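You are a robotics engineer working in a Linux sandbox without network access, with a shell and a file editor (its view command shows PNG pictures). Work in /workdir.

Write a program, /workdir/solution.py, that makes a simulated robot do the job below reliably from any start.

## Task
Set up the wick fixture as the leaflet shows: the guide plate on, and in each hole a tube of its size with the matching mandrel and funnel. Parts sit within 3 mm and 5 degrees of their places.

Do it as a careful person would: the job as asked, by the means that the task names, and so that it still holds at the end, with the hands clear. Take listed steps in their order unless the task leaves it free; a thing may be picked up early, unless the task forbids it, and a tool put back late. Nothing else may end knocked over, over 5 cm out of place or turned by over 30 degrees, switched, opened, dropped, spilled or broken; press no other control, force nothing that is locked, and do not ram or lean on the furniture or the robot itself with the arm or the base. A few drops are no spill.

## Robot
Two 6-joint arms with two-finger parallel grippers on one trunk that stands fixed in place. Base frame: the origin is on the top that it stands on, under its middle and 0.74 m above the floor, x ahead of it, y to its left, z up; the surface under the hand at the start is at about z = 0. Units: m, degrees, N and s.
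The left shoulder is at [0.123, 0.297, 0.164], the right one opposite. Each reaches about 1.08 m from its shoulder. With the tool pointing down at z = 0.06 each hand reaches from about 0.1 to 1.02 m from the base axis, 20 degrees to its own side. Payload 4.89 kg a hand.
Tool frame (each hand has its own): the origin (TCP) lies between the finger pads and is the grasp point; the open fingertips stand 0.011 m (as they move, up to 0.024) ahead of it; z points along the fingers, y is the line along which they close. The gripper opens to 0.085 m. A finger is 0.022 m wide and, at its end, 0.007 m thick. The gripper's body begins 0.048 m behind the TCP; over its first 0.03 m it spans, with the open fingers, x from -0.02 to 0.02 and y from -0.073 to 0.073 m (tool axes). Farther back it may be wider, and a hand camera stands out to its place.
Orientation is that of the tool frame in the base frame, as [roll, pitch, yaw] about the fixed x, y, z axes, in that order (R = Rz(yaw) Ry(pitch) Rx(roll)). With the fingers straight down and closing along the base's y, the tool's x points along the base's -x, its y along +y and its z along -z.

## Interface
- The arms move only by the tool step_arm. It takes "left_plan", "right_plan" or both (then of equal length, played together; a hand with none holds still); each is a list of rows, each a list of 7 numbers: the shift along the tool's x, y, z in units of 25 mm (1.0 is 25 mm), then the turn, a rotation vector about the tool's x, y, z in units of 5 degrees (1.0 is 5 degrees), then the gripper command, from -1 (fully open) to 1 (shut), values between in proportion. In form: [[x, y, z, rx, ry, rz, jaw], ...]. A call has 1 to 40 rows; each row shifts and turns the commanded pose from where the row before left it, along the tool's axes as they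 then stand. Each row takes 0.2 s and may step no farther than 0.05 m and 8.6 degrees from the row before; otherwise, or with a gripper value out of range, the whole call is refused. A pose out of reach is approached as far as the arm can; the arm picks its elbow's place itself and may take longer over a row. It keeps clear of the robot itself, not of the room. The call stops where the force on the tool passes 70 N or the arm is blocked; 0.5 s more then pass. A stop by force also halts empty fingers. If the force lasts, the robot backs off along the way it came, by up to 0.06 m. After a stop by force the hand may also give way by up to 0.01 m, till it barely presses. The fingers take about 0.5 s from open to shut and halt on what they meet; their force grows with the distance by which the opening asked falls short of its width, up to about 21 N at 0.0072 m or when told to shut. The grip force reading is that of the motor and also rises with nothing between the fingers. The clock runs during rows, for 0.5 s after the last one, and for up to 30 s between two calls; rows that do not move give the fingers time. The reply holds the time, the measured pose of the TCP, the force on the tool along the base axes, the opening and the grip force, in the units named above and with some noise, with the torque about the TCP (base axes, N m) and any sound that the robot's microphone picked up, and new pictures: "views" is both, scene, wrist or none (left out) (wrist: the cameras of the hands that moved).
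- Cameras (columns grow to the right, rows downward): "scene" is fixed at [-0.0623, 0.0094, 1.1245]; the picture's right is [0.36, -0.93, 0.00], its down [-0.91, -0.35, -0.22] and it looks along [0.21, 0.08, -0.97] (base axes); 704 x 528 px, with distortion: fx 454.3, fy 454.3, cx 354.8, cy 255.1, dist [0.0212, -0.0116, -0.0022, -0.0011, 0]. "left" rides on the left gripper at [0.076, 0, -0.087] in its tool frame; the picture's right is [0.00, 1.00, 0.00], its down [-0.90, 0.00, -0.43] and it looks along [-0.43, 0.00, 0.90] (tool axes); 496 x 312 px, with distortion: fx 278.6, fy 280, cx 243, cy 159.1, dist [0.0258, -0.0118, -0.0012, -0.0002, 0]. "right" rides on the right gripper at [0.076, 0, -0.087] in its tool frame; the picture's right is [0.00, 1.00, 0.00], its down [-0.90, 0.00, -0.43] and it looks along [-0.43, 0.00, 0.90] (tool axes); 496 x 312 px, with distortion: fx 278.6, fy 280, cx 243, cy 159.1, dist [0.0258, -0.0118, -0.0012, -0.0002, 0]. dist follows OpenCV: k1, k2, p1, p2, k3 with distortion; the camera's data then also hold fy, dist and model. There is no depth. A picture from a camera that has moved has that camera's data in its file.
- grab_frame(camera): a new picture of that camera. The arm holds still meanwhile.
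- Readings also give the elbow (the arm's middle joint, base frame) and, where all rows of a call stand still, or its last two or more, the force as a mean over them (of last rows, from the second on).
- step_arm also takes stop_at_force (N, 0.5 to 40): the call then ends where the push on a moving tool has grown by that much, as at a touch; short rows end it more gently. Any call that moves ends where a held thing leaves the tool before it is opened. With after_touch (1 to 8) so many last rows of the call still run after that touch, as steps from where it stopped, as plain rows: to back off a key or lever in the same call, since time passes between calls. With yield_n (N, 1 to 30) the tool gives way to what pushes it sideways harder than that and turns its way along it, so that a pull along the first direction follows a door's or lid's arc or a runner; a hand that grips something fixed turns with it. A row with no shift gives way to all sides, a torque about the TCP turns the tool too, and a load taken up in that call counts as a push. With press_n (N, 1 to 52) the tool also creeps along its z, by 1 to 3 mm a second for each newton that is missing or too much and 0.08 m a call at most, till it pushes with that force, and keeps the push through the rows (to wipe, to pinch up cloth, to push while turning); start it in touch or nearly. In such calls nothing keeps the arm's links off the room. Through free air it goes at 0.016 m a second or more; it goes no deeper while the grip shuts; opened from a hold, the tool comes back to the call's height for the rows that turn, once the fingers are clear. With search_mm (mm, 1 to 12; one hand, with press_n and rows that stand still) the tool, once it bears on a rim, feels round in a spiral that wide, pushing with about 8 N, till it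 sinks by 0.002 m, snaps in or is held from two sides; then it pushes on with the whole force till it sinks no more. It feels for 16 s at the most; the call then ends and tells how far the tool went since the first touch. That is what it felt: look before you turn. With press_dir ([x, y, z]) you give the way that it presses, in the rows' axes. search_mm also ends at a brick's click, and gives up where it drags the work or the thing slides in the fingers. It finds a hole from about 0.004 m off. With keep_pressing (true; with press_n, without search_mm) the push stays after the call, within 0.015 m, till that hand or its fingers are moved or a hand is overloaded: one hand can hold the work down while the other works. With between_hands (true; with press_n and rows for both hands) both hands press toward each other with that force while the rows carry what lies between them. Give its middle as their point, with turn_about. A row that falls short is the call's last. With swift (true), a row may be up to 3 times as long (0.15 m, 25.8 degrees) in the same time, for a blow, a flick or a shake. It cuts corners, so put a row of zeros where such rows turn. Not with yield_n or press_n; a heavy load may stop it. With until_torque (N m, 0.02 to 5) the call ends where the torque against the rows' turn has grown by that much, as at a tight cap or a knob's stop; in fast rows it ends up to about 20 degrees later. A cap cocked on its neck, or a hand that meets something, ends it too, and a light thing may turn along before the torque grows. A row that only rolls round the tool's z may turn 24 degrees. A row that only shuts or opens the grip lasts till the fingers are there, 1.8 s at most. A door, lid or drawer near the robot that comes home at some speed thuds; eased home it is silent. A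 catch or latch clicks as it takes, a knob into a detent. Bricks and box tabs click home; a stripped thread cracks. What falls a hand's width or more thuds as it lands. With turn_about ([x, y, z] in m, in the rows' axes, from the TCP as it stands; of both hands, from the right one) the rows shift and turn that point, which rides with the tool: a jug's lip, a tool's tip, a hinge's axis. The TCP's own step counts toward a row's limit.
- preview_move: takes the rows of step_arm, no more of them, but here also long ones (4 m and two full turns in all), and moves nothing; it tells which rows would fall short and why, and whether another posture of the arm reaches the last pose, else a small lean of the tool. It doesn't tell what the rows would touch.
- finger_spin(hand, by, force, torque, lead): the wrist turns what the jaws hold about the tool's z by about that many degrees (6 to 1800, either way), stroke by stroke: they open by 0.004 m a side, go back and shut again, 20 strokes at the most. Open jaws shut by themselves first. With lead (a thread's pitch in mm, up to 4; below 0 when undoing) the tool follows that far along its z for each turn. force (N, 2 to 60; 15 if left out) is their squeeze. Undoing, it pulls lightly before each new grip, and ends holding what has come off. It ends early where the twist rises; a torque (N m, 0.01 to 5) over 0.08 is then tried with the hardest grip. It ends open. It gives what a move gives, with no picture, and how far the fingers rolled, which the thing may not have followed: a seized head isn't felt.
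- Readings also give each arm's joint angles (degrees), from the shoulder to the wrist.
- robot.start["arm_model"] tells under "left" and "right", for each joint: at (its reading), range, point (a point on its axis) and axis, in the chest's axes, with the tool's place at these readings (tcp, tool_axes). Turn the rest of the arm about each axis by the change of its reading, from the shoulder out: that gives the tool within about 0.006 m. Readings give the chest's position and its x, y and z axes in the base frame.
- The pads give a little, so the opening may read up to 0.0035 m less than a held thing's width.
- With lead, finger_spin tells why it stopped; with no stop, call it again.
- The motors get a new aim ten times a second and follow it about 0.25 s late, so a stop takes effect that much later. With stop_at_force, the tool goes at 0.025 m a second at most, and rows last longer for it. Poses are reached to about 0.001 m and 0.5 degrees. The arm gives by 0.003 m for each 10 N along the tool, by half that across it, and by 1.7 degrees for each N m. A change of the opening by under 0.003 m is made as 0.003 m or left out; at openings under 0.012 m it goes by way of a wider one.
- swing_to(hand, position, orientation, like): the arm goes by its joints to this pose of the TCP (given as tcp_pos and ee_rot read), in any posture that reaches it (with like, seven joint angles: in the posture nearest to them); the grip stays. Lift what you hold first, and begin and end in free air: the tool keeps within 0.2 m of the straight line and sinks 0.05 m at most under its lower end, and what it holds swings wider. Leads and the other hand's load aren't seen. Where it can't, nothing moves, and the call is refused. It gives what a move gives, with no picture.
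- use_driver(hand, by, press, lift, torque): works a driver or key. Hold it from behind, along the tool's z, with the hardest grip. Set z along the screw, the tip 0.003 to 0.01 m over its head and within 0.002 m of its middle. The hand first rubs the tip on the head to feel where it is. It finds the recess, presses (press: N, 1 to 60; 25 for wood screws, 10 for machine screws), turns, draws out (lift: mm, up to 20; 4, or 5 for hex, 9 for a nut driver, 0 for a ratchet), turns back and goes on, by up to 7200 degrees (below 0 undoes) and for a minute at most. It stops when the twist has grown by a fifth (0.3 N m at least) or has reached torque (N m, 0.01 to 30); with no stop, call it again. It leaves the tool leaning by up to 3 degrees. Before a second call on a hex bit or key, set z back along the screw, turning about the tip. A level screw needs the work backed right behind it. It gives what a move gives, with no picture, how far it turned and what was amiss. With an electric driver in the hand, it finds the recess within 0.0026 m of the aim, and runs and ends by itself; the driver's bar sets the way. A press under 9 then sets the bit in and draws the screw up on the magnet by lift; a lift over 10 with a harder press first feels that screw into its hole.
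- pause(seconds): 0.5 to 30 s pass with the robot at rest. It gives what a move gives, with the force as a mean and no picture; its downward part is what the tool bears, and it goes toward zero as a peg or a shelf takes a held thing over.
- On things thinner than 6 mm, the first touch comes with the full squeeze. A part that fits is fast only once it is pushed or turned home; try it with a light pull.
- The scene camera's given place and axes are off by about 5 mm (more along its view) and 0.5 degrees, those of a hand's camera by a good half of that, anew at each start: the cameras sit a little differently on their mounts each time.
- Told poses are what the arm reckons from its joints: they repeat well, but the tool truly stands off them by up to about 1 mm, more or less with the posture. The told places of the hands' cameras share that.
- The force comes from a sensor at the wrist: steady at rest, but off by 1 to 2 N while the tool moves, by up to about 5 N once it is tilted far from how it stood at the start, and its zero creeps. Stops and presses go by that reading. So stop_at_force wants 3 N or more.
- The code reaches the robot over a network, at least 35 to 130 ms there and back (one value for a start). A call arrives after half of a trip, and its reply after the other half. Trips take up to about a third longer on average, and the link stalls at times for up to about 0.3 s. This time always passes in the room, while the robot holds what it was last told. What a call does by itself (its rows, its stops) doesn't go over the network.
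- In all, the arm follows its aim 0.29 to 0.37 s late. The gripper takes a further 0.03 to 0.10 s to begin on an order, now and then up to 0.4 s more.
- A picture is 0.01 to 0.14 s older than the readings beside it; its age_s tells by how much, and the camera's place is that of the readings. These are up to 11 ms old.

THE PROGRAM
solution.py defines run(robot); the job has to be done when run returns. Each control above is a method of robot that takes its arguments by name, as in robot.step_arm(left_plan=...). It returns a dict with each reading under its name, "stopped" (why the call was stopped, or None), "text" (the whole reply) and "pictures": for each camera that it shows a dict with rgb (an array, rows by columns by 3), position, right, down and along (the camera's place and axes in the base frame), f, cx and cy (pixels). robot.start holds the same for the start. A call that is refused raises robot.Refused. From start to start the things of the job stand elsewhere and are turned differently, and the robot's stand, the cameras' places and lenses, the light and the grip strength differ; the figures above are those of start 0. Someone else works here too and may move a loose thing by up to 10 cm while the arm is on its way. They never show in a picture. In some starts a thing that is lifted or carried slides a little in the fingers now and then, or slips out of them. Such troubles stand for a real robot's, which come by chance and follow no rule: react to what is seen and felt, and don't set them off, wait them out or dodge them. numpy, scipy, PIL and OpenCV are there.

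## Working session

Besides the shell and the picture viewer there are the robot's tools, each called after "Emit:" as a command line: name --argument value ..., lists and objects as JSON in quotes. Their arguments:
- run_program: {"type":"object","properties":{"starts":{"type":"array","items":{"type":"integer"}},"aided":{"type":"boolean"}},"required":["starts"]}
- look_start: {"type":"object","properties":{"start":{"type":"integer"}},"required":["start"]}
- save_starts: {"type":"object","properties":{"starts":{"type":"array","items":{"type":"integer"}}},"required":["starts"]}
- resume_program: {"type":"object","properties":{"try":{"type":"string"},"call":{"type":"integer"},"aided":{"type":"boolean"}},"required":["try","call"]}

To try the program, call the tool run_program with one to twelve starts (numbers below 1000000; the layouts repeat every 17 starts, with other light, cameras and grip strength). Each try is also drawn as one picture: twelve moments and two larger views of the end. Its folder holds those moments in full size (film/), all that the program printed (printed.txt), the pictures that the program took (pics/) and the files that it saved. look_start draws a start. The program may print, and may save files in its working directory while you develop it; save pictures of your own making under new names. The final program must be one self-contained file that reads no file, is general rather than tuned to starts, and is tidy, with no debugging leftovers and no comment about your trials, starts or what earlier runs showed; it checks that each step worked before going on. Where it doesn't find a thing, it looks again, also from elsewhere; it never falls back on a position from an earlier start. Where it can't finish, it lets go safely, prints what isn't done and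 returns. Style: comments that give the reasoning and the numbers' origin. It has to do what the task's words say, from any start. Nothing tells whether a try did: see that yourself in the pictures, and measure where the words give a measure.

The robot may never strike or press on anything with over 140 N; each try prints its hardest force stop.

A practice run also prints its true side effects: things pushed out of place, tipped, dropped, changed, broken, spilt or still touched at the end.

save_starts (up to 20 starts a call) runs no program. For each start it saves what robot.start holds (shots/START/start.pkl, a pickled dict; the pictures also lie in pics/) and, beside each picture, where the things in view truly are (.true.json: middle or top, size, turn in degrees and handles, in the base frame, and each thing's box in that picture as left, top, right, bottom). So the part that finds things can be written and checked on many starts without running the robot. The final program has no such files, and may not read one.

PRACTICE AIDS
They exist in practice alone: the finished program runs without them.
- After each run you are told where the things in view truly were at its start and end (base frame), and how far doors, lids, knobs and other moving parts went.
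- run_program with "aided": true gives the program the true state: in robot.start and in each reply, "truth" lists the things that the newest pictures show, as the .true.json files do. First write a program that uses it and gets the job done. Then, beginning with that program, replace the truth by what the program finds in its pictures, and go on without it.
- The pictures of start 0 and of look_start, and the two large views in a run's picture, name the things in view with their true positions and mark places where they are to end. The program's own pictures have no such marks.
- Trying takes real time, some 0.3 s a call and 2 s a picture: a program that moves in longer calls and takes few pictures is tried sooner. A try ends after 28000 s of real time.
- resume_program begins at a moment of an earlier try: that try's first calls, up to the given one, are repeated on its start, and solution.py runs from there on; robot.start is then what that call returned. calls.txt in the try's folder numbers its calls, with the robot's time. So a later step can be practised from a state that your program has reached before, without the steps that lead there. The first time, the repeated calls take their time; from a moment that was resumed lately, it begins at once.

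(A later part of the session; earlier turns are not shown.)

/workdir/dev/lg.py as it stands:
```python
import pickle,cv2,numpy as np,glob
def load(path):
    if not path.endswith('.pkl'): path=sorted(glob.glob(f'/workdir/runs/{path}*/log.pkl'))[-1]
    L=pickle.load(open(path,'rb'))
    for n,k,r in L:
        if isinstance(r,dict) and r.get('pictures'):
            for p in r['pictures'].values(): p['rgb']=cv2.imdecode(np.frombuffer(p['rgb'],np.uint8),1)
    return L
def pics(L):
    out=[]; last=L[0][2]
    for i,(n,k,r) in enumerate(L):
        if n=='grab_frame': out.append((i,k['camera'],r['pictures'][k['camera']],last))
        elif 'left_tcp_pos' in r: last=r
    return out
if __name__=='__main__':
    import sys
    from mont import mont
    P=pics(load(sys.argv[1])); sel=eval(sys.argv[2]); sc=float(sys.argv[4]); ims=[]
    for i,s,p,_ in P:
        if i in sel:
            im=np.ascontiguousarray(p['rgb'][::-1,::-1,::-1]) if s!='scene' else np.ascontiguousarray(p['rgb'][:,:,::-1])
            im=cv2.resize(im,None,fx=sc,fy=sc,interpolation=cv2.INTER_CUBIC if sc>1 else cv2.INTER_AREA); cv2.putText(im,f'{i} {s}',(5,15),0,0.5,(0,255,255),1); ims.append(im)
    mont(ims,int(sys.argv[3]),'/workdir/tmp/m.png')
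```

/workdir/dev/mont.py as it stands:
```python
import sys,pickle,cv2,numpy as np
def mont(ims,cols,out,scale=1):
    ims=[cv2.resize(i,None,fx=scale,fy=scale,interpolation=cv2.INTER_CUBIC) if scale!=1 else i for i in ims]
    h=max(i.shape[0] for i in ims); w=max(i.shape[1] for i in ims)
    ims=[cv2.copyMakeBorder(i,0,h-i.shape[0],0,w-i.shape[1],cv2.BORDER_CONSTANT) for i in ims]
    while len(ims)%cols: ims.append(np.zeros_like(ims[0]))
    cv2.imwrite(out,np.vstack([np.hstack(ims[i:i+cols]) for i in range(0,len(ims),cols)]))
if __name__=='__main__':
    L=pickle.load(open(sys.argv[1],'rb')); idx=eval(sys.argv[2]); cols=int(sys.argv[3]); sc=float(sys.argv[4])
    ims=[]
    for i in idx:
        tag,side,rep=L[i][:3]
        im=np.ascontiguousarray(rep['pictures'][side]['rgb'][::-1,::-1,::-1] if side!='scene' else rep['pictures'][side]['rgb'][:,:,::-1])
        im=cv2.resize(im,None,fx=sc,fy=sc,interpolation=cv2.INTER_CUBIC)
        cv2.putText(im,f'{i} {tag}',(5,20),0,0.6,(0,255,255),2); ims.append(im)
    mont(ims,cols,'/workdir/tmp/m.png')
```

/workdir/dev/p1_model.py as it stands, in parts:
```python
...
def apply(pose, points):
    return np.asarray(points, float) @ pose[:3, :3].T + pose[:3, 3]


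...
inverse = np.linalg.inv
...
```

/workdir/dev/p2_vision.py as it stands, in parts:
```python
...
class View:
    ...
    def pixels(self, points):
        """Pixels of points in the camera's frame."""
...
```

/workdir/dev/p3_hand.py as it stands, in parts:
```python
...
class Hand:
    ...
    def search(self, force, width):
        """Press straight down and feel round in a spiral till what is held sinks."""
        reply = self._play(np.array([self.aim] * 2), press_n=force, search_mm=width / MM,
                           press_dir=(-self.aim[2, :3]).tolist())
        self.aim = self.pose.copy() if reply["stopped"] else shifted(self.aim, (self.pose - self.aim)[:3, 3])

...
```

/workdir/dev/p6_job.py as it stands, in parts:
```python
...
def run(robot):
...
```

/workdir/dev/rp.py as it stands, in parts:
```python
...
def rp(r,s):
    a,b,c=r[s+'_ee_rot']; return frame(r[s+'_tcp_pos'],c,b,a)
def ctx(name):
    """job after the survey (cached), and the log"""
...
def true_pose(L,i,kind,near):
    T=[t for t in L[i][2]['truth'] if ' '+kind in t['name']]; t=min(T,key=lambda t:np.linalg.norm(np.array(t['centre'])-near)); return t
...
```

Emit:
run_program --starts '[44,36]' --aided true

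```text
start 44: the program ran to its end; ended at 666 s after 482 calls; force stops 0; side effects: none; picture: runs/015_start44/film.png
truly, at the start (base frame, m): guide plate middle [0.333, 0.568, 0.005], turned -177.0 degrees; wide copper tube middle [0.4, 0.423, 0.06], turned -90.0 degrees; thick mandrel middle [0.4, -0.092, 0.068], turned -90.0 degrees; wide funnel middle [0.085, -0.038, 0.016], turned -29.0 degrees; narrow copper tube middle [0.4, 0.467, 0.06], turned -90.0 degrees; thin mandrel middle [0.4, -0.184, 0.068], turned -90.0 degrees; narrow funnel middle [0.418, 0.037, 0.016], turned 112.0 degrees; narrow copper tube middle [0.4, 0.332, 0.06], turned -90.0 degrees; thin mandrel middle [0.401, -0.228, 0.068], turned -90.0 degrees; narrow funnel middle [0.556, -0.138, 0.016], turned 37.0 degrees; wide copper tube middle [0.4, 0.378, 0.06], turned -90.0 degrees; thick mandrel middle [0.4, -0.137, 0.068], turned -90.0 degrees; wide funnel middle [0.221, 0.187, 0.016], turned 86.0 degrees; wick leaflet middle [0.579, 0.107, 0.133], turned -90.0 degrees
truly, at the end (base frame, m): guide plate middle [0.34, 0.12, 0.067], turned 90.0 degrees; wide copper tube middle [0.34, 0.188, 0.063], turned -135.0 degrees; thick mandrel middle [0.34, 0.188, 0.082], turned -90.0 degrees; wide funnel middle [0.34, 0.052, 0.124], turned -44.0 degrees; narrow copper tube middle [0.34, 0.143, 0.063], turned -45.0 degrees; thin mandrel middle [0.341, 0.143, 0.083], turned -90.0 degrees; narrow funnel middle [0.34, 0.143, 0.124], turned 22.0 degrees; narrow copper tube middle [0.34, 0.097, 0.063], turned -43.0 degrees; thin mandrel middle [0.339, 0.097, 0.083], turned -100.0 degrees; narrow funnel middle [0.339, 0.097, 0.124], turned -97.0 degrees; wide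 copper tube middle [0.34, 0.052, 0.063], turned -82.0 degrees; thick mandrel middle [0.34, 0.052, 0.082], turned -78.0 degrees; wide funnel middle [0.34, 0.188, 0.124], turned 131.0 degrees
calls 483 pics 135 sim 665.6 cpu 33

start 36: the program ran to its end; ended at 629 s after 472 calls; force stops 0; side effects: none; picture: runs/015_start36/film.png
truly, at the start (base frame, m): guide plate middle [0.084, 0.185, 0.005], turned 77.0 degrees; wide copper tube middle [0.3, 0.322, 0.06], turned -90.0 degrees; thick mandrel middle [0.3, -0.193, 0.068], turned -90.0 degrees; narrow copper tube middle [0.3, 0.367, 0.06], turned -90.0 degrees; thin mandrel middle [0.3, -0.284, 0.068], turned -90.0 degrees; narrow funnel middle [0.07, -0.048, 0.016], turned 49.0 degrees; narrow copper tube middle [0.3, 0.232, 0.06], turned -90.0 degrees; thin mandrel middle [0.301, -0.328, 0.068], turned -90.0 degrees; narrow funnel middle [0.441, -0.255, 0.016], turned 2.0 degrees; wide copper tube middle [0.3, 0.277, 0.06], turned -90.0 degrees; thick mandrel middle [0.3, -0.238, 0.068], turned -90.0 degrees; wide funnel middle [0.362, 0.09, 0.016], turned -138.0 degrees; wick leaflet middle [0.494, 0.02, 0.133], turned -90.0 degrees; starter kit leaflet middle [0.801, -0.5, 0.133], turned 90.0 degrees
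truly, at the end (base frame, m): guide plate middle [0.24, 0.02, 0.067], turned 90.0 degrees; wide copper tube middle [0.24, 0.088, 0.063], turned -135.0 degrees; thick mandrel middle [0.24, 0.088, 0.083], turned -90.0 degrees; wide funnel middle [0.24, -0.048, 0.124], turned -11.0 degrees; narrow copper tube middle [0.24, 0.042, 0.063], turned -45.0 degrees; thin mandrel middle [0.24, 0.043, 0.083], turned -90.0 degrees; narrow funnel middle [0.24, -0.005, 0.124], turned -132.0 degrees; narrow copper tube middle [0.24, -0.003, 0.063], turned -45.0 degrees; thin mandrel middle [0.24, -0.004, 0.083], turned -119.0 degrees; narrow funnel middle [0.24, 0.043, 0.124], turned 26.0 degrees; wide copper tube middle [0.24, -0.048, 0.063], turned -90.0 degrees; thick mandrel middle [0.24, -0.048, 0.082], turned -90.0 degrees; wide funnel middle [0.24, 0.087, 0.124], turned -98.0 degrees
calls 473 pics 135 sim 628.5 cpu 33
```

```bash
cd /workdir; cat > dev/sm.py <<'E'
import sys,re,glob
# one line per part: prior error, in-hand result, feels
for d in sys.argv[1:]:
  for f in sorted(glob.glob(f'/workdir/runs/{d}*/debug.txt')):
    print('==',f.split('/')[-2]); line=''
    for l in open(f):
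        m=re.match(r'\[(\d+) t(\d+)\]\s+(\S+)\s*(.*)',l)
        if not m: 
            if 'Error' in l or 'Setback' in l: print(l.strip()[:200])
            continue
        i,t,k,r=m.groups(); T=re.search(r'T\[(\w+) (\[.*?\]) tilt (\d+)',r)
        tt=f'{T[2]}t{T[3]}' if T else ''
        if k=='closed': line=f'{i} {T[1] if T else ""} C{tt}'
        elif k=='arrived': line+=f' A{tt}'
        elif k=='in': q=r.split(); line+=f' H{i}{q[1]} s{q[2][:4]}/{q[3][:4]} {tt}'
        elif k=='feel': line+=f' f{float(r.split()[1]):.0f}'
        elif k=='search': line+=f' s{float(r.split()[0]):.0f}'
        elif k=='check': q=re.search(r'(\[.*?\])\[.*?\] (\S+)',r); print(line,f'K{q[1]}{q[2][:4]}',tt); line=''
        elif k in('SETBACK','no','now','survey'): print(line,'\n   ',i,k,r[:150]); line=''
E
python dev/sm.py 015_start36
```

```text
== 015_start36
79 guide C[0.3,0.9,0.1]t0 A[0.1,1.1,-0.4]t0 H85[-0.0,0.4,-0.6][-0.0,-0.2,-0.0] s0.77/0.96 [-0.3,1.0,0.2]t0 f1 K[0.7,0.1,0.2]0.96 [0.5,0.7,0.2]t0
102 narrow C[-0.6,0.3,-0.0]t0 A[-0.3,0.5,-0.5]t0 H113[0.1,0.9,-1.8][0.0,-0.0,0.2] s0.68/0.89 [-0.3,1.2,1.3]t0 f1 K[0.4,0.6,0.3]1 [0.7,0.7,0.2]t0
133 wide C[0.5,0.1,-0.0]t0 A[0.8,0.6,-0.1]t0 H143[0.8,0.9,-0.9][0.0,-0.6,-0.4] s0.62/0.88 [-0.3,1.0,0.8]t0 f53 s10 f10 s-1 f-1 K[-1.0,1.0,0.3]0.93 [0.4,1.9,0.2]t1
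169 wide C[0.5,0.4,-0.0]t0 A[0.4,-0.6,-0.3]t0 H179[0.7,1.3,-0.9][0.0,-0.1,-0.2] s0.62/0.85 [-0.3,0.8,0.6]t0 f52 s10 f10 s-0 f-0 K[-0.4,-0.2,-0.0]0.93 [-0.3,1.2,0.2]t1
204 narrow C[0.6,-0.0,0.0]t0 A[0.6,0.2,-0.2]t0 H214[0.2,0.8,-0.8][0.0,0.2,-0.1] s0.65/0.88 [-0.2,0.5,0.6]t0 f52 s10 f10 s-1 f-1 K[0.7,-0.6,0.3]0.93 [-0.3,0.6,0.2]t1
238 thin C[-0.6,-0.0,-0.5]t1 A[-0.7,0.1,-0.5]t1 H248[-1.3,0.6,-0.4][-0.0,1.0,0.1] s0.54/0.80 [-0.3,0.7,-0.1]t1 f-0 K[0.1,0.9,-0.6]0.87 [0.1,0.8,-0.0]t0
269 thin C[-0.3,-0.0,-0.5]t0 A[-0.6,0.6,0.0]t0 H279[-0.9,0.7,-0.1][-0.0,0.2,0.1] s0.64/0.91 [-0.0,1.2,-0.7]t0 f-1 K[0.1,0.3,-0.7]0.87 [-0.4,0.9,-0.0]t0
299 thick C[-0.3,-0.1,-0.5]t0 A[-0.0,-0.1,-0.2]t0 H309[-0.3,0.7,-0.6][0.0,0.1,-0.1] s0.66/0.94 [0.1,0.6,0.5]t0 f-0 K[0.5,-0.7,-0.6]0.88 [-0.8,-0.1,-0.0]t0
330 thick C[-0.2,-0.2,-0.5]t0 A[-0.5,0.1,-0.5]t0 H340[-0.4,0.6,-0.5][-0.0,0.3,0.5] s0.69/0.87 [-0.3,0.2,-0.0]t0 f-1 K[0.9,-0.3,-0.9]0.87 [-1.2,-0.4,-0.0]t0
360 wide C[0.8,-0.5,0.0]t0 A[1.6,-1.8,-0.9]t1 H370[2.0,0.4,0.8][0.0,0.4,0.0] s0.87/0.96 [-0.7,1.1,-0.6]t1 f-0 K[-0.9,0.6,0.4]0.90 [0.3,-0.7,-0.0]t0
390 wide C[0.7,0.3,0.0]t1 A[0.9,-0.3,0.4]t1 H400[-0.7,0.6,0.2][-0.0,-0.8,-0.0] s0.62/0.84 [1.0,0.8,0.2]t1 f-0 K[-0.1,-0.0,0.2]0.91 [0.2,1.1,0.2]t0
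420 narrow C[-1.0,0.7,0.0]t0 A[0.7,-1.4,-0.6]t0 H430[0.5,-0.2,0.9][-0.1,0.7,0.1] s0.81/0.81 [0.4,-0.3,-1.6]t0 f8 s-1 f-2 K[-0.3,2.7,0.4]0.75 [-0.4,3.4,-0.0]t2
452 narrow C[0.5,0.7,0.0]t0 A[-0.0,1.5,0.3]t0 H462[-0.1,0.3,-0.1][-0.0,0.5,0.0] s0.63/0.86 [-0.3,0.6,0.4]t0 f-0 K[-0.2,-0.4,1.1]0.84 [-0.1,0.7,-0.0]t0
```

```bash
cd /workdir/dev; python - <<'E'
import lg,re,subprocess
idx=[int(re.match(r'\[(\d+)',l)[1]) for l in open('/workdir/runs/015_start36/debug.txt') if ' in hand' in l]
print(idx)
sel=[idx[1]-1,idx[3]-1,idx[5]-1,idx[7]-1,idx[9]-1,idx[-1]-1]
subprocess.run(['python','lg.py','015_start36',str(sel),'3','1'])
E
```

```text
[85, 113, 143, 179, 214, 248, 279, 309, 340, 370, 400, 430, 462]
```

View /workdir/tmp/m.png

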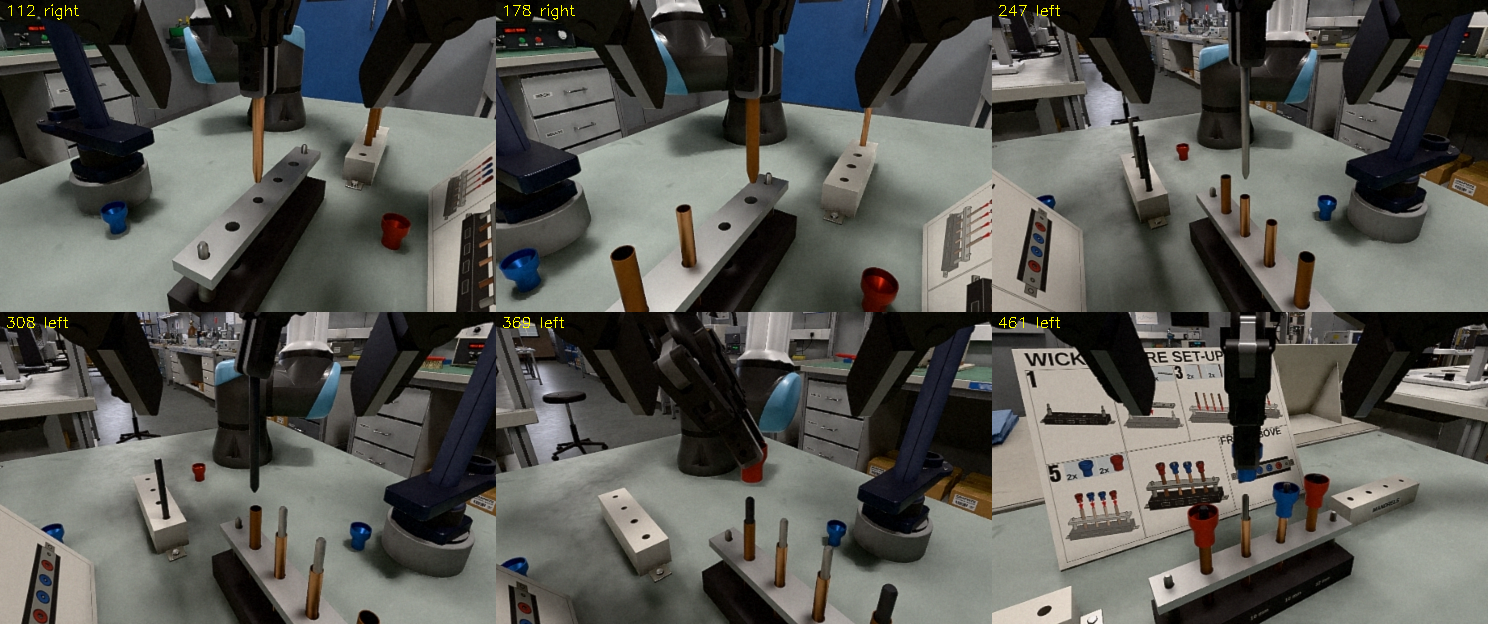

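```bash
cd /workdir; grep -E "^\[4(2[5-9]|3[0-9]) " runs/015_start36/debug.txt | cut -c1-170; python dev/sm.py 015_start44 | cut -c1-200 | tail -8
```

```text
[425 t562]   arrived T[narrow [0.7,-1.4,-0.6] tilt 0 yaw -131.0] 0.027
[425 t562]   watch 3 21 [0.3371,0.0557,0.267] [-150.0,-40.0,0.0] [-60.1139,-24.8742,-0.001]
[430 t568]   prior T[narrow [0.7,-0.4,-0.6] tilt 0 yaw -131.0]
[430 t568]   in hand [0.5,-0.2,0.9][-0.1,0.7,0.1] 0.8186 0.8197 opening 0.027 T[narrow [0.4,-0.3,-1.6] tilt 0 yaw -131.0]
[430 t568]   seat [239.6,-1.6,108.0][90.0,0.0,-0.0] 0.9806 [-0.0804,-0.0382]
[430 t568]   error [-0.3,0.3,1.1][0.0,0.5,0.5]
[432 t573]   feel False 8.048 [0.0,0.5,0.1] 0.027
[432 t573] STOPPED stopped in row 2 (right hand): it sank and bears again, or is held from two sides; the commanded pose is now the measured one
[433 t581]   search -1.452 [0.5053,-4.5234] [0.0,1.4,0.6] 0.027
[434 t582]   feel True -1.552 [0.2,0.7,2.7] 0.027
[438 t585] check narrow funnel [-0.3,2.7,0.4][-0.0,0.0,-0.6] 0.7558 T[narrow [-0.4,3.4,-0.0] tilt 2 yaw -132.0]
[438 t585] plan narrow funnel right 2.249 [0.442,-0.256,0.0405] [45.0,0.0,0.0]
244 thin C[-1.8,-0.5,-0.5]t1 A[-2.2,-0.4,-0.3]t1 H254[-3.0,-0.8,-0.2][0.0,1.6,0.0] s0.54/0.69 [-0.7,-0.2,-0.1]t1 f-0 K[1.0,-0.5,-0.4]0.79 [-1.5,-0.8,0.1]t0
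274 thin C[-0.8,-0.2,-0.5]t0 A[-0.8,0.4,-0.5]t0 H284[-0.8,0.3,-0.4][0.1,0.6,0.5] s0.58/0.69 [-0.4,0.3,-0.3]t0 f-1 K[0.1,0.6,3.4]0.59 [-1.5,-0.9,0.1]t0
305 thick C[-0.8,-0.2,-0.5]t0 A[-0.8,-0.1,0.3]t0 H315[-0.5,-0.5,-0.4][0.0,0.5,0.0] s0.56/0.83 [-0.6,-0.6,0.6]t0 f-0 K[0.2,0.7,4.5]0.64 [-0.3,-1.0,0.1]t0
336 thick C[-0.8,0.3,-0.5]t0 A[-0.7,0.2,-0.1]t0 H346[-0.3,-0.4,-0.4][0.0,0.6,0.0] s0.69/0.75 [-0.9,-0.3,0.3]t0 f-0 K[0.8,-0.4,1.7]0.77 [-1.3,-1.3,0.1]t0
366 wide C[-0.2,-0.1,0.0]t0 A[-0.7,0.6,-0.1]t0 H377[-2.0,-0.0,-0.3][-0.0,-0.6,-0.0] s0.84/0.63 [0.7,-0.8,-0.9]t0 f9 s-1 f-1 K[-0.6,-0.9,-0.6]0.68 [-0.4,0.8,0.1]t0
399 wide C[-0.4,0.8,0.1]t0 A[-0.1,-0.3,-0.1]t0 H409[0.4,1.1,-0.2][-0.0,0.2,0.0] s0.63/0.92 [-1.2,0.2,0.0]t0 f0 K[0.0,-0.1,1.3]0.85 [-1.0,-0.2,0.2]t0
430 narrow C[-0.1,0.6,-0.0]t0 A[-0.1,-0.3,-0.5]t0 H440[-0.6,-1.0,-0.2][-0.1,0.4,0.3] s0.71/0.75 [-0.8,-1.2,-0.2]t0 f10 s0 f0 K[1.3,-0.9,0.7]0.70 [0.3,0.2,0.1]t1
462 narrow C[-0.2,0.1,0.0]t0 A[-0.5,0.8,0.5]t0 H472[-0.4,0.2,-0.3][-0.0,0.5,0.0] s0.67/0.89 [-0.1,0.7,0.8]t0 f0 K[-0.0,0.3,-0.2]0.85 [-0.0,0.0,0.2]t0
```

Emit:
run_program --starts '[37,38,39,40,42,43,45,46]' --aided true

```text
start 37: the program ran to its end; ended at 691 s after 491 calls; force stops 0; side effects: none; picture: runs/016_start37/film.png
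truly, at the start (base frame, m): guide plate middle [0.053, 0.216, 0.005], turned 62.0 degrees; wide copper tube middle [0.35, 0.222, 0.06], turned -90.0 degrees; thick mandrel middle [0.35, -0.293, 0.068], turned -90.0 degrees; wide funnel middle [0.382, -0.162, 0.016], turned -44.0 degrees; narrow copper tube middle [0.35, 0.267, 0.06], turned -90.0 degrees; thin mandrel middle [0.35, -0.384, 0.068], turned -90.0 degrees; narrow funnel middle [0.097, -0.295, 0.016], turned -16.0 degrees; narrow copper tube middle [0.35, 0.132, 0.06], turned -90.0 degrees; thin mandrel middle [0.351, -0.428, 0.068], turned -90.0 degrees; narrow funnel middle [0.04, -0.181, 0.016], turned -19.0 degrees; wide copper tube middle [0.35, 0.177, 0.06], turned -90.0 degrees; thick mandrel middle [0.35, -0.338, 0.068], turned -90.0 degrees; wide funnel middle [0.159, -0.06, 0.016], turned 175.0 degrees; wick leaflet middle [0.533, 0.01, 0.133], turned -90.0 degrees
truly, at the end (base frame, m): guide plate middle [0.289, -0.08, 0.067], turned 90.0 degrees; wide copper tube middle [0.29, -0.013, 0.063], turned -45.0 degrees; thick mandrel middle [0.289, -0.012, 0.082], turned -90.0 degrees; wide funnel middle [0.289, -0.147, 0.124], turned -28.0 degrees; narrow copper tube middle [0.29, -0.058, 0.063], turned -43.0 degrees; thin mandrel middle [0.29, -0.057, 0.083], turned -57.0 degrees; narrow funnel middle [0.29, -0.102, 0.124], turned 12.0 degrees; narrow copper tube middle [0.29, -0.103, 0.063], turned -46.0 degrees; thin mandrel middle [0.289, -0.102, 0.083], turned -58.0 degrees; narrow funnel middle [0.29, -0.057, 0.124], turned 41.0 degrees; wide copper tube middle [0.29, -0.147, 0.063], turned 1.0 degrees; thick mandrel middle [0.29, -0.147, 0.082], turned -135.0 degrees; wide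 funnel middle [0.29, -0.012, 0.124], turned -136.0 degrees
calls 492 pics 141 sim 691.0 cpu 33

start 38: the program ran to its end; ended at 569 s after 420 calls; force stops 0; side effects: none; picture: runs/016_start38/film.png
truly, at the start (base frame, m): guide plate middle [0.209, 0.321, 0.005], turned -83.0 degrees; wide copper tube middle [0.35, 0.372, 0.06], turned -90.0 degrees; thick mandrel middle [0.35, -0.143, 0.068], turned -90.0 degrees; wide funnel middle [0.264, -0.258, 0.016], turned -156.0 degrees; narrow copper tube middle [0.35, 0.417, 0.06], turned -90.0 degrees; thin mandrel middle [0.35, -0.234, 0.068], turned -90.0 degrees; narrow funnel middle [0.103, 0.117, 0.016], turned 60.0 degrees; narrow copper tube middle [0.35, 0.282, 0.06], turned -90.0 degrees; thin mandrel middle [0.351, -0.278, 0.068], turned -90.0 degrees; narrow funnel middle [0.31, -0.362, 0.016], turned 70.0 degrees; wide copper tube middle [0.35, 0.327, 0.06], turned -90.0 degrees; thick mandrel middle [0.35, -0.188, 0.068], turned -90.0 degrees; wide funnel middle [0.215, 0.013, 0.016], turned 120.0 degrees; wick leaflet middle [0.518, 0.079, 0.133], turned -95.0 degrees
truly, at the end (base frame, m): guide plate middle [0.29, 0.07, 0.067], turned -90.0 degrees; wide copper tube middle [0.29, 0.138, 0.063], turned -135.0 degrees; thick mandrel middle [0.289, 0.138, 0.083], turned -90.0 degrees; wide funnel middle [0.29, 0.004, 0.124], turned -111.0 degrees; narrow copper tube middle [0.29, 0.092, 0.063], turned -45.0 degrees; thin mandrel middle [0.29, 0.093, 0.083], turned -120.0 degrees; narrow funnel middle [0.103, 0.117, 0.016], turned 60.0 degrees; narrow copper tube middle [0.29, 0.048, 0.063], turned -45.0 degrees; thin mandrel middle [0.289, 0.048, 0.083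], turned -120.0 degrees; narrow funnel middle [0.31, -0.362, 0.016], turned 70.0 degrees; wide copper tube middle [0.29, 0.003, 0.063], turned -89.0 degrees; thick mandrel middle [0.29, 0.004, 0.082], turned -120.0 degrees; wide funnel middle [0.215, 0.089, 0.016], turned 119.0 degrees; wick leaflet middle [0.518, 0.079, 0.133], turned -95.0 degrees
calls 421 pics 120 sim 569.1 cpu 26

start 39: the program ran to its end; ended at 103 s after 109 calls; force stops 0; side effects: none; picture: runs/016_start39/film.png
truly, at the start (base frame, m): guide plate middle [0.49, 0.275, 0.005], turned 67.0 degrees; wide copper tube middle [0.4, 0.223, 0.06], turned -90.0 degrees; thick mandrel middle [0.4, -0.292, 0.068], turned -90.0 degrees; wide funnel middle [0.515, -0.441, 0.016], turned 10.0 degrees; narrow copper tube middle [0.4, 0.267, 0.06], turned -90.0 degrees; thin mandrel middle [0.4, -0.384, 0.068], turned -90.0 degrees; narrow copper tube middle [0.4, 0.132, 0.06], turned -90.0 degrees; thin mandrel middle [0.401, -0.428, 0.068], turned -90.0 degrees; narrow funnel middle [0.303, -0.309, 0.016], turned 162.0 degrees; wide copper tube middle [0.4, 0.178, 0.06], turned -90.0 degrees; thick mandrel middle [0.4, -0.337, 0.068], turned -90.0 degrees; wide funnel middle [0.41, 0.014, 0.016], turned 40.0 degrees; wick leaflet middle [0.576, -0.099, 0.133], turned -86.0 degrees
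truly, at the end (base frame, m): guide plate middle [0.568, 0.257, 0.005], turned 68.0 degrees; wide copper tube middle [0.4, 0.223, 0.06], turned -90.0 degrees; thick mandrel middle [0.4, -0.292, 0.068], turned -90.0 degrees; wide funnel middle [0.515, -0.441, 0.016], turned 10.0 degrees; narrow copper tube middle [0.4, 0.267, 0.06], turned -90.0 degrees; thin mandrel middle [0.4, -0.384, 0.068], turned -90.0 degrees; narrow funnel middle [0.16, -0.295, 0.016], turned -72.0 degrees; narrow copper tube middle [0.4, 0.132, 0.06], turned -90.0 degrees; thin mandrel middle [0.401, -0.428, 0.068], turned -90.0 degrees; narrow funnel middle [0.303, -0.309, 0.016], turned 162.0 degrees; wide copper tube middle [0.4, 0.178, 0.06], turned -90.0 degrees; thick mandrel middle [0.4, -0.337, 0.068], turned -90.0 degrees; wide funnel middle [0.41, 0.014, 0.016], turned 40.0 degrees; wick leaflet middle [0.576, -0.099, 0.133], turned -86.0 degrees
calls 110 pics 32 sim 103.1 cpu 8

start 40: the program ran to its end; ended at 594 s after 475 calls; force stops 0; side effects: none; picture: runs/016_start40/film.png
truly, at the start (base frame, m): guide plate middle [0.188, 0.098, 0.005], turned -97.0 degrees; wide copper tube middle [0.35, 0.273, 0.06], turned -90.0 degrees; thick mandrel middle [0.35, -0.242, 0.068], turned -90.0 degrees; wide funnel middle [0.127, -0.104, 0.016], turned -38.0 degrees; narrow copper tube middle [0.35, 0.317, 0.06], turned -90.0 degrees; thin mandrel middle [0.35, -0.334, 0.068], turned -90.0 degrees; narrow funnel middle [0.196, -0.096, 0.016], turned -33.0 degrees; narrow copper tube middle [0.35, 0.182, 0.06], turned -90.0 degrees; thin mandrel middle [0.351, -0.378, 0.068], turned -90.0 degrees; narrow funnel middle [0.249, -0.223, 0.016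], turned -24.0 degrees; wide copper tube middle [0.35, 0.228, 0.06], turned -90.0 degrees; thick mandrel middle [0.35, -0.287, 0.068], turned -90.0 degrees; wide funnel middle [0.106, 0.009, 0.016], turned -107.0 degrees; wick leaflet middle [0.503, -0.071, 0.133], turned -96.0 degrees; starter kit leaflet middle [0.851, -0.55, 0.133], turned 90.0 degrees
truly, at the end (base frame, m): guide plate middle [0.29, -0.03, 0.067], turned 90.0 degrees; wide copper tube middle [0.29, 0.038, 0.063], turned -45.0 degrees; thick mandrel middle [0.289, 0.037, 0.082], turned -90.0 degrees; wide funnel middle [0.29, 0.038, 0.124], turned -82.0 degrees; narrow copper tube middle [0.29, -0.007, 0.063], turned -135.0 degrees; thin mandrel middle [0.29, -0.007, 0.083], turned -120.0 degrees; narrow funnel middle [0.29, -0.007, 0.124], turned -94.0 degrees; narrow copper tube middle [0.29, -0.052, 0.063], turned -135.0 degrees; thin mandrel middle [0.289, -0.052, 0.083], turned -120.0 degrees; narrow funnel middle [0.29, -0.052, 0.124], turned -85.0 degrees; wide copper tube middle [0.29, -0.097, 0.063], turned -179.0 degrees; thick mandrel middle [0.29, -0.097, 0.082], turned -105.0 degrees; wide funnel middle [0.29, -0.097, 0.124], turned -152.0 degrees
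calls 476 pics 135 sim 594.0 cpu 30

start 42: the program ran to its end; ended at 681 s after 485 calls; force stops 0; side effects: none; picture: runs/016_start42/film.png
truly, at the start (base frame, m): guide plate middle [0.141, 0.161, 0.005], turned 91.0 degrees; wide copper tube middle [0.4, 0.272, 0.06], turned -90.0 degrees; thick mandrel middle [0.4, -0.243, 0.068], turned -90.0 degrees; wide funnel middle [0.414, -0.11, 0.016], turned -82.0 degrees; narrow copper tube middle [0.4, 0.317, 0.06], turned -90.0 degrees; thin mandrel middle [0.4, -0.334, 0.068], turned -90.0 degrees; narrow funnel middle [0.285, 0.163, 0.016], turned 98.0 degrees; narrow copper tube middle [0.4, 0.182, 0.06], turned -90.0 degrees; thin mandrel middle [0.401, -0.379, 0.068], turned -90.0 degrees; narrow funnel middle [0.243, -0.067, 0.016], turned -57.0 degrees; wide copper tube middle [0.4, 0.227, 0.06], turned -90.0 degrees; thick mandrel middle [0.4, -0.288, 0.068], turned -90.0 degrees; wide funnel middle [0.417, 0.029, 0.016], turned 84.0 degrees; wick leaflet middle [0.574, -0.082, 0.133], turned -96.0 degrees
truly, at the end (base frame, m): guide plate middle [0.34, -0.03, 0.067], turned -90.0 degrees; wide copper tube middle [0.34, 0.038, 0.063], turned -41.0 degrees; thick mandrel middle [0.339, 0.038, 0.082], turned -77.0 degrees; wide funnel middle [0.34, -0.097, 0.124], turned -155.0 degrees; narrow copper tube middle [0.34, -0.008, 0.063], turned -46.0 degrees; thin mandrel middle [0.339, -0.007, 0.083], turned -60.0 degrees; narrow funnel middle [0.34, -0.007, 0.124], turned 158.0 degrees; narrow copper tube middle [0.34, -0.053, 0.063], turned -45.0 degrees; thin mandrel middle [0.339, -0.052, 0.083], turned -60.0 degrees; narrow funnel middle [0.34, -0.053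, 0.124], turned 3.0 degrees; wide copper tube middle [0.34, -0.097, 0.063], turned -88.0 degrees; thick mandrel middle [0.34, -0.096, 0.082], turned -60.0 degrees; wide funnel middle [0.339, 0.038, 0.124], turned 174.0 degrees
calls 486 pics 138 sim 680.8 cpu 30

start 43: the program ran to its end; ended at 372 s after 297 calls; force stops 0; side effects: none; picture: runs/016_start43/film.png
truly, at the start (base frame, m): guide plate middle [0.05, 0.255, 0.005], turned -40.0 degrees; wide copper tube middle [0.25, 0.322, 0.06], turned -90.0 degrees; thick mandrel middle [0.25, -0.193, 0.068], turned -90.0 degrees; wide funnel middle [0.069, -0.139, 0.016], turned 156.0 degrees; narrow copper tube middle [0.25, 0.367, 0.06], turned -90.0 degrees; thin mandrel middle [0.25, -0.284, 0.068], turned -90.0 degrees; narrow funnel middle [0.105, -0.039, 0.016], turned -125.0 degrees; narrow copper tube middle [0.25, 0.232, 0.06], turned -90.0 degrees; thin mandrel middle [0.251, -0.328, 0.068], turned -90.0 degrees; narrow funnel middle [0.323, -0.234, 0.016], turned -92.0 degrees; wide copper tube middle [0.25, 0.277, 0.06], turned -90.0 degrees; thick mandrel middle [0.25, -0.238, 0.068], turned -90.0 degrees; wide funnel middle [0.132, -0.151, 0.016], turned 161.0 degrees; wick leaflet middle [0.407, 0.117, 0.133], turned -91.0 degrees; starter kit leaflet middle [0.751, -0.5, 0.133], turned 90.0 degrees
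truly, at the end (base frame, m): guide plate middle [0.19, 0.019, 0.067], turned -90.0 degrees; wide copper tube middle [0.19, 0.087, 0.063], turned -45.0 degrees; thick mandrel middle [0.25, -0.193, 0.068], turned -90.0 degrees; wide funnel middle [0.069, -0.139, 0.016], turned 156.0 degrees; narrow copper tube middle [0.19, 0.042, 0.063], turned -150.0 degrees; thin mandrel middle [0.251, -0.281, 0.068], turned -90.0 degrees; narrow funnel middle [0.105, -0.039, 0.016], turned -125.0 degrees; narrow copper tube middle [0.19, -0.003, 0.063], turned -45.0 degrees; thin mandrel middle [0.19, -0.003, 0.083], turned -105.0 degrees; narrow funnel middle [0.323, -0.234, 0.016], turned -92.0 degrees; wide copper tube middle [0.19, -0.048, 0.063], turned 180.0 degrees; thick mandrel middle [0.25, -0.238, 0.068], turned -90.0 degrees; wide funnel middle [0.132, -0.151, 0.016], turned 161.0 degrees; wick leaflet middle [0.407, 0.117, 0.133], turned -91.0 degrees
calls 298 pics 83 sim 372.3 cpu 19

start 45: the program ran to its end; ended at 646 s after 485 calls; force stops 0; side effects: none; picture: runs/016_start45/film.png
truly, at the start (base frame, m): guide plate middle [0.111, 0.217, 0.005], turned 155.0 degrees; wide copper tube middle [0.35, 0.372, 0.06], turned -90.0 degrees; thick mandrel middle [0.35, -0.143, 0.068], turned -90.0 degrees; wide funnel middle [0.059, -0.067, 0.016], turned -110.0 degrees; narrow copper tube middle [0.35, 0.417, 0.06], turned -90.0 degrees; thin mandrel middle [0.35, -0.234, 0.068], turned -90.0 degrees; narrow funnel middle [0.238, -0.296, 0.016], turned 120.0 degrees; narrow copper tube middle [0.35, 0.282, 0.06], turned -90.0 degrees; thin mandrel middle [0.351, -0.278, 0.068], turned -90.0 degrees; narrow funnel middle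 [0.316, -0.371, 0.016], turned 6.0 degrees; wide copper tube middle [0.35, 0.327, 0.06], turned -90.0 degrees; thick mandrel middle [0.35, -0.188, 0.068], turned -90.0 degrees; wide funnel middle [0.358, -0.062, 0.016], turned -165.0 degrees; wick leaflet middle [0.528, 0.071, 0.133], turned -92.0 degrees; starter kit leaflet middle [0.851, -0.45, 0.133], turned 90.0 degrees
truly, at the end (base frame, m): guide plate middle [0.29, 0.07, 0.067], turned 90.0 degrees; wide copper tube middle [0.29, 0.138, 0.063], turned -45.0 degrees; thick mandrel middle [0.289, 0.138, 0.082], turned -90.0 degrees; wide funnel middle [0.221, 0.121, 0.012], turned 83.0 degrees; narrow copper tube middle [0.29, 0.093, 0.063], turned -45.0 degrees; thin mandrel middle [0.289, 0.093, 0.083], turned -115.0 degrees; narrow funnel middle [0.29, 0.093, 0.124], turned 178.0 degrees; narrow copper tube middle [0.29, 0.047, 0.063], turned -60.0 degrees; thin mandrel middle [0.289, 0.047, 0.083], turned -60.0 degrees; narrow funnel middle [0.29, 0.048, 0.124], turned -55.0 degrees; wide copper tube middle [0.29, 0.002, 0.063], turned -75.0 degrees; thick mandrel middle [0.291, 0.002, 0.083], turned -103.0 degrees; wide funnel middle [0.289, 0.138, 0.124], turned 150.0 degrees
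calls 486 pics 141 sim 645.6 cpu 31

start 46: the program ran to its end; ended at 555 s after 427 calls; force stops 0; side effects: none; picture: runs/016_start46/film.png
truly, at the start (base frame, m): guide plate middle [0.13, 0.183, 0.005], turned -124.0 degrees; wide copper tube middle [0.35, 0.222, 0.06], turned -90.0 degrees; thick mandrel middle [0.35, -0.293, 0.068], turned -90.0 degrees; wide funnel middle [0.167, -0.167, 0.016], turned 126.0 degrees; narrow copper tube middle [0.35, 0.267, 0.06], turned -90.0 degrees; thin mandrel middle [0.35, -0.384, 0.068], turned -90.0 degrees; narrow funnel middle [0.234, -0.12, 0.016], turned 82.0 degrees; narrow copper tube middle [0.35, 0.132, 0.06], turned -90.0 degrees; thin mandrel middle [0.351, -0.428, 0.068], turned -90.0 degrees; narrow funnel middle [0.371, -0.207, 0.016], turned 164.0 degrees; wide copper tube middle [0.35, 0.177, 0.06], turned -90.0 degrees; thick mandrel middle [0.35, -0.338, 0.068], turned -90.0 degrees; wide funnel middle [0.158, -0.038, 0.016], turned -138.0 degrees; wick leaflet middle [0.544, -0.08, 0.133], turned -90.0 degrees
truly, at the end (base frame, m): guide plate middle [0.29, -0.08, 0.067], turned -90.0 degrees; wide copper tube middle [0.29, -0.012, 0.063], turned -45.0 degrees; thick mandrel middle [0.29, -0.011, 0.083], turned -90.0 degrees; wide funnel middle [0.29, -0.148, 0.124], turned 171.0 degrees; narrow copper tube middle [0.29, -0.057, 0.063], turned -45.0 degrees; thin mandrel middle [0.291, -0.056, 0.083], turned -75.0 degrees; narrow funnel middle [0.234, -0.12, 0.016], turned 82.0 degrees; narrow copper tube middle [0.29, -0.103, 0.063], turned -45.0 degrees; thin mandrel middle [0.291, -0.103, 0.083], turned -60.0 degrees; narrow funnel middle [0.371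, -0.207, 0.016], turned 164.0 degrees; wide copper tube middle [0.29, -0.147, 0.063], turned 0.0 degrees; thick mandrel middle [0.289, -0.148, 0.083], turned -75.0 degrees; wide funnel middle [0.158, -0.037, 0.016], turned -144.0 degrees; wick leaflet middle [0.544, -0.08, 0.133], turned -90.0 degrees
calls 428 pics 122 sim 555.2 cpu 26
```

```bash
cd /workdir; for s in 38 39 43 46; do grep -B7 -A1 SETBACK runs/016_start$s/debug.txt | cut -c1-170; echo; done; python dev/sm.py 016_start45 | cut -c1-250 | tail -5;  python dev/sm.py 016 | grep -E "H[0-9]+\[[^]]*\]\[[^,]*,-?([2-9]|1[0-9])\.|H.*H|no way" | cut -c1-220
```

```text
[371 t518]   error [0.8,0.8,-0.1][-0.0,-0.2,0.1]
[373 t524]   feel False -0.1484 [0.3,-0.7,1.2] 0.0276
[377 t526] check wide funnel [0.3,0.2,0.5][0.0,-0.1,-0.2] 0.7183 T[wide [0.4,-0.1,0.1] tilt 0 yaw -111.0]
[377 t526] plan wide funnel left 1.345 [0.211,0.014,0.0405] [0.0,-0.0,0.0]
[384 t536]   located wide funnel [215.1,12.9,0.0][-0.0,-0.0,-0.0] 0.9043 T[wide [0.1,-0.1,0.0] tilt 0 yaw 120.0]
[384 t536] plan wide funnel left 1.345 [0.2151,0.0129,0.0405] [0.0,-0.0,0.0]
[388 t539]   located wide funnel [223.8,-0.6,0.0][-0.0,-0.0,-0.0] 0.1111 T[wide [8.8,-89.6,0.0] tilt 0 yaw 119.0]
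[388 t539] SETBACK the wide funnel has moved [(0.0464, array([0.2151, 0.0127, 0.0658])), (0.0456, array([ 0.4399, -0.4993,  0.3604]))]
[389 t539]    now T[wide [8.8,-89.6,0.0] tilt 0 yaw 119.0]

[69 t63] funnel True [0.412,0.014] 0.3668
[69 t63] funnel False [0.157,-0.298] 0.4977
[69 t63] funnel False [0.301,-0.31] 0.4105
[69 t63] plan guide plate left 3.356 [0.49,0.275,0.0254] [67.0,-0.0,0.0]
[73 t73]   located guide plate [488.8,274.8,10.0][67.9,-0.0,-0.0] 0.8827 T[guide [-1.2,-0.2,0.0] tilt 0 yaw 67.0]
[73 t73] plan guide plate left 3.365 [0.4888,0.2748,0.0254] [67.8554,-0.0,0.0]
[77 t76]   located guide plate [486.2,279.6,10.0][66.1,-0.0,0.0] 0.01653 T[guide [-81.8,22.6,0.0] tilt 0 yaw 68.0]
[77 t76] SETBACK the guide plate has moved [(0.0544, array([0.4886, 0.275 , 0.0431])), (0.0853, array([ 0.4402, -0.5002,  0.3606]))]
[78 t76]    now T[guide [-81.8,22.6,0.0] tilt 0 yaw 68.0]

[253 t333]   located wide mandrel [249.0,-282.8,5.0][90.1,-0.0,-0.0] 0.8345 T[thin [-1.0,1.2,-0.5] tilt 1 yaw -90.0]
[253 t333] plan wide mandrel right 1.872 [0.249,-0.2828,0.132] [15.0,0.0,0.0]
[257 t337]   located wide mandrel [249.0,-282.7,5.0][90.1,0.0,0.0] 0.9209 T[thin [-0.9,1.3,-0.5] tilt 1 yaw -90.0]
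[257 t337]   located wide mandrel [249.0,-282.7,5.0][90.1,0.0,0.0] 0.8813 T[thin [-1.0,1.3,-0.5] tilt 1 yaw -90.0]
[260 t342] gripped 0.0068 [-0.6,0.3,0.9] [-0.0279,-0.3608,0.2105]
[261 t342]   closed T[thin [-0.9,-0.1,-0.5] tilt 0 yaw -90.0]
[261 t342] STOPPED stopped in row 5 (right hand): the held thing left the tool; the commanded pose is now the measured one
[262 t343] SETBACK the right arm was held up on its way [(0.0851, array([0.4393, 0.5004, 0.3599])), (0.0, array([ 0.2487, -0.2831,  0.1825]))]
[263 t343]    now T[thin [-2.0,-1.7,-0.5] tilt 2 yaw -90.0]

[381 t510] plan wide funnel right 1.35 [0.1595,-0.0378,0.0405] [0.0,-0.0,0.0]
[385 t514]   located wide funnel [159.4,-37.9,0.0][-0.0,0.0,0.0] 0.9293 T[wide [1.4,0.1,0.0] tilt 0 yaw -138.0]
[385 t514]   located wide funnel [159.4,-37.8,0.0][-0.0,0.0,0.0] 0.9067 T[wide [1.4,0.2,0.0] tilt 0 yaw -138.0]
[388 t519] gripped 0.0272 [0.5,0.2,0.3] [-0.0245,-0.1513,-0.1519]
[389 t519]   closed T[wide [1.4,0.0,0.0] tilt 0 yaw -139.0]
[391 t521]   lifted T[wide [1.3,-0.1,0.2] tilt 0 yaw -139.0]
[392 t521] STOPPED stopped in row 8 (right hand): the held thing left the tool; the commanded pose is now the measured one
[393 t524] SETBACK the right arm was held up on its way [(0.0852, array([0.4388, 0.4998, 0.3599])), (0.0, array([ 0.2075, -0.0289,  0.2062]))]
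[394 t524]    now T[wide [1.4,-0.8,0.0] tilt 0 yaw -144.0]

325 thick C[-1.1,0.2,-0.5]t0 A[-1.0,-0.1,-0.3]t0 H335[0.3,-0.1,-0.6][-0.0,0.2,0.4] s0.64/0.86 [-1.5,-0.5,0.4]t0 f0 K[1.0,0.3,-0.4]0.85 [-1.7,-1.5,0.1]t0
355 wide C[0.3,0.1,-0.0]t0 A[0.1,-0.2,0.5]t0 H365[-1.1,-0.6,2.5][0.0,-6.1,0.0] s0.78/0.88 [1.1,-2.0,-2.1]t0 A[0.5,-1.5,-2.6]t6 H370[0.2,0.0,0.2][0.0,-2.8,0.0] s0.78/0.74 [1.0,-1.9,-2.7]t6 A[1.0,-1.9,-2.7]t9 H375[0.5,0.0,0.0][0.0,-6.5,0.0] s0.88/0.60 
404 wide C[-0.4,0.4,0.0]t0 A[-0.6,0.5,-0.3]t0 H414[-1.6,-0.7,0.8][0.0,1.7,0.0] s0.63/0.8 [-0.2,-0.9,-1.0]t0 f-1 K[-1.3,0.4,0.7]0.81 [-0.1,-1.1,0.1]t0
434 narrow C[-0.5,0.3,0.0]t0 A[-0.2,1.2,0.4]t0 H444[-0.9,-0.8,-0.2][0.0,0.3,0.1] s0.59/0.81 [-0.4,0.1,0.6]t0 f0 K[0.1,0.0,1.1]0.84 [-1.4,-0.3,0.1]t0
465 narrow C[-1.2,-0.3,0.0]t0 A[-0.3,-1.4,-0.5]t0 H475[-0.9,0.3,-0.3][-0.0,-0.2,-0.0] s0.74/0.89 [-1.0,0.6,-0.4]t0 f0 K[-0.9,0.1,0.6]0.85 [-0.7,0.2,0.1]t0
242 thin C[-1.9,1.3,-0.5]t2 A[-2.6,0.1,-0.0]t2 H252[-4.6,0.2,0.7][-0.0,2.0,-0.0] s0.58/0.79 [0.2,0.3,-0.7]t2 A[-0.4,-0.4,-0.9]t1 H257[0.3,0.6,-0.1][-0.0,-0.5,-0.1] s0.47/0.80 [-0.2,0.3,-0.8]t1 f-1 K[0.4,0.1,-1.3]0.68 [0.
463 narrow C[0.7,-0.2,-0.0]t0 A[0.4,0.6,-0.5]t0 H473[-2.0,0.1,1.9][0.0,-4.7,0.0] s0.68/0.57 [1.6,3.0,-2.8]t0 A[1.0,3.4,-2.7]t5 H478[1.1,0.2,-0.0][-0.0,-0.3,-0.0] s0.69/0.81 [0.3,2.7,-2.3]t5 f8 s-2 f-2 K[-0.9,0.7,0.8]0.74
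331 thick C[-1.1,0.5,-0.5]t0 A[-0.3,0.6,-0.4]t0 H341[-3.5,0.6,-4.0][-0.0,2.3,0.1] s0.52/0.72 [1.0,1.1,2.6]t0 A[1.9,0.2,3.0]t2 H346[-1.6,0.0,-3.5][0.0,2.0,0.0] s0.51/0.65 [2.5,0.2,6.0]t2 f38 s5 f5 s5 f4 s3 f3 K[1.2,0.7,0.
355 wide C[0.3,0.1,-0.0]t0 A[0.1,-0.2,0.5]t0 H365[-1.1,-0.6,2.5][0.0,-6.1,0.0] s0.78/0.88 [1.1,-2.0,-2.1]t0 A[0.5,-1.5,-2.6]t6 H370[0.2,0.0,0.2][0.0,-2.8,0.0] s0.78/0.74 [1.0,-1.9,-2.7]t6 A[1.0,-1.9,-2.7]t9 H375[0.5,0.0,
```

```bash
cd /workdir; grep -l "^\[473 .*in hand .-2.0" runs/016*/debug.txt; grep -l "^\[341 .*in hand .-3.5" runs/016*/debug.txt; cat dev/draw.py; cat > dev/t6.py <<'E'
exec(open('/workdir/dev/rp.py').read())
import re
def cases(run):
    """(index of own picture, kind, wide, truth) for each in-hand measurement"""
    job,L=ctx(run); out=[]
    for l in open(f'/workdir/runs/{run}/debug.txt'):
        m=re.match(r'\[(\d+) t\d+\]\s+(\w+)',l)
        if not m: continue
        if m[2]=='plan': name=l.split('plan ')[1].split()[:2]
        if m[2]=='closed': closed=int(m[1])
        if m[2]=='in': out.append((int(m[1]),name[1],closed))
    return job,L,out
def truth_pose(job,L,i,kind,hand,offset=(0,0,0)):
    t=true_pose(L,i,kind,hand.pose[:3,3]); wide=t['name'].split()[0] in('wide','thick','guide')
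    return t,wide
def crop(im,v,centre,half=45,scale=4):
    px=v.pixels(apply(inverse(v.camera),centre)); x,y=(np.round(px)).astype(int)
    big=cv2.copyMakeBorder(im,400,400,400,400,cv2.BORDER_CONSTANT)
    return big[400+(y-half)*scale:400+(y+half)*scale,400+(x-half)*scale:400+(x+half)*scale][::-1,::-1].copy()
E
```

```text
runs/016_start37/debug.txt
runs/016_start42/debug.txt
def overlay(view, items, scale=3, crop=None, flip=True):
    """items: (shape, pose_in_base, colour)"""
    im=cv2.resize(np.ascontiguousarray(np.clip(255*(view.image/255)**0.7,0,255).astype(np.uint8)[:,:,::-1]),None,fx=scale,fy=scale,interpolation=cv2.INTER_CUBIC)
    allp=[]
    for shape,pose,col in items:
        P=inverse(view.camera)@pose; e=shape.edges(inverse(P)[:3,3]); px,_,sh,n=view.trace(P,e)
        for p in px[sh]:
            q=(p+0.5)*scale-0.5; cv2.circle(im,(int(round(q[0]*4)),int(round(q[1]*4))),3,col,-1,cv2.LINE_AA,2)
        allp.append(px[sh])
    if crop is not None and len(np.vstack(allp)):
        a=np.vstack(allp); lo=np.maximum(a.min(0)-crop,0).astype(int)*scale; hi=(a.max(0)+crop).astype(int)*scale; im=im[lo[1]:hi[1],lo[0]:hi[0]]
    return np.ascontiguousarray(im[::-1,::-1]) if flip else im
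def show(P): return str(np.round(P[:3,3]*1000,2).tolist())+' ypr '+str(np.round(Rotation.from_matrix(P[:3,:3]).as_euler('xyz',degrees=True)[::-1],2).tolist())
```

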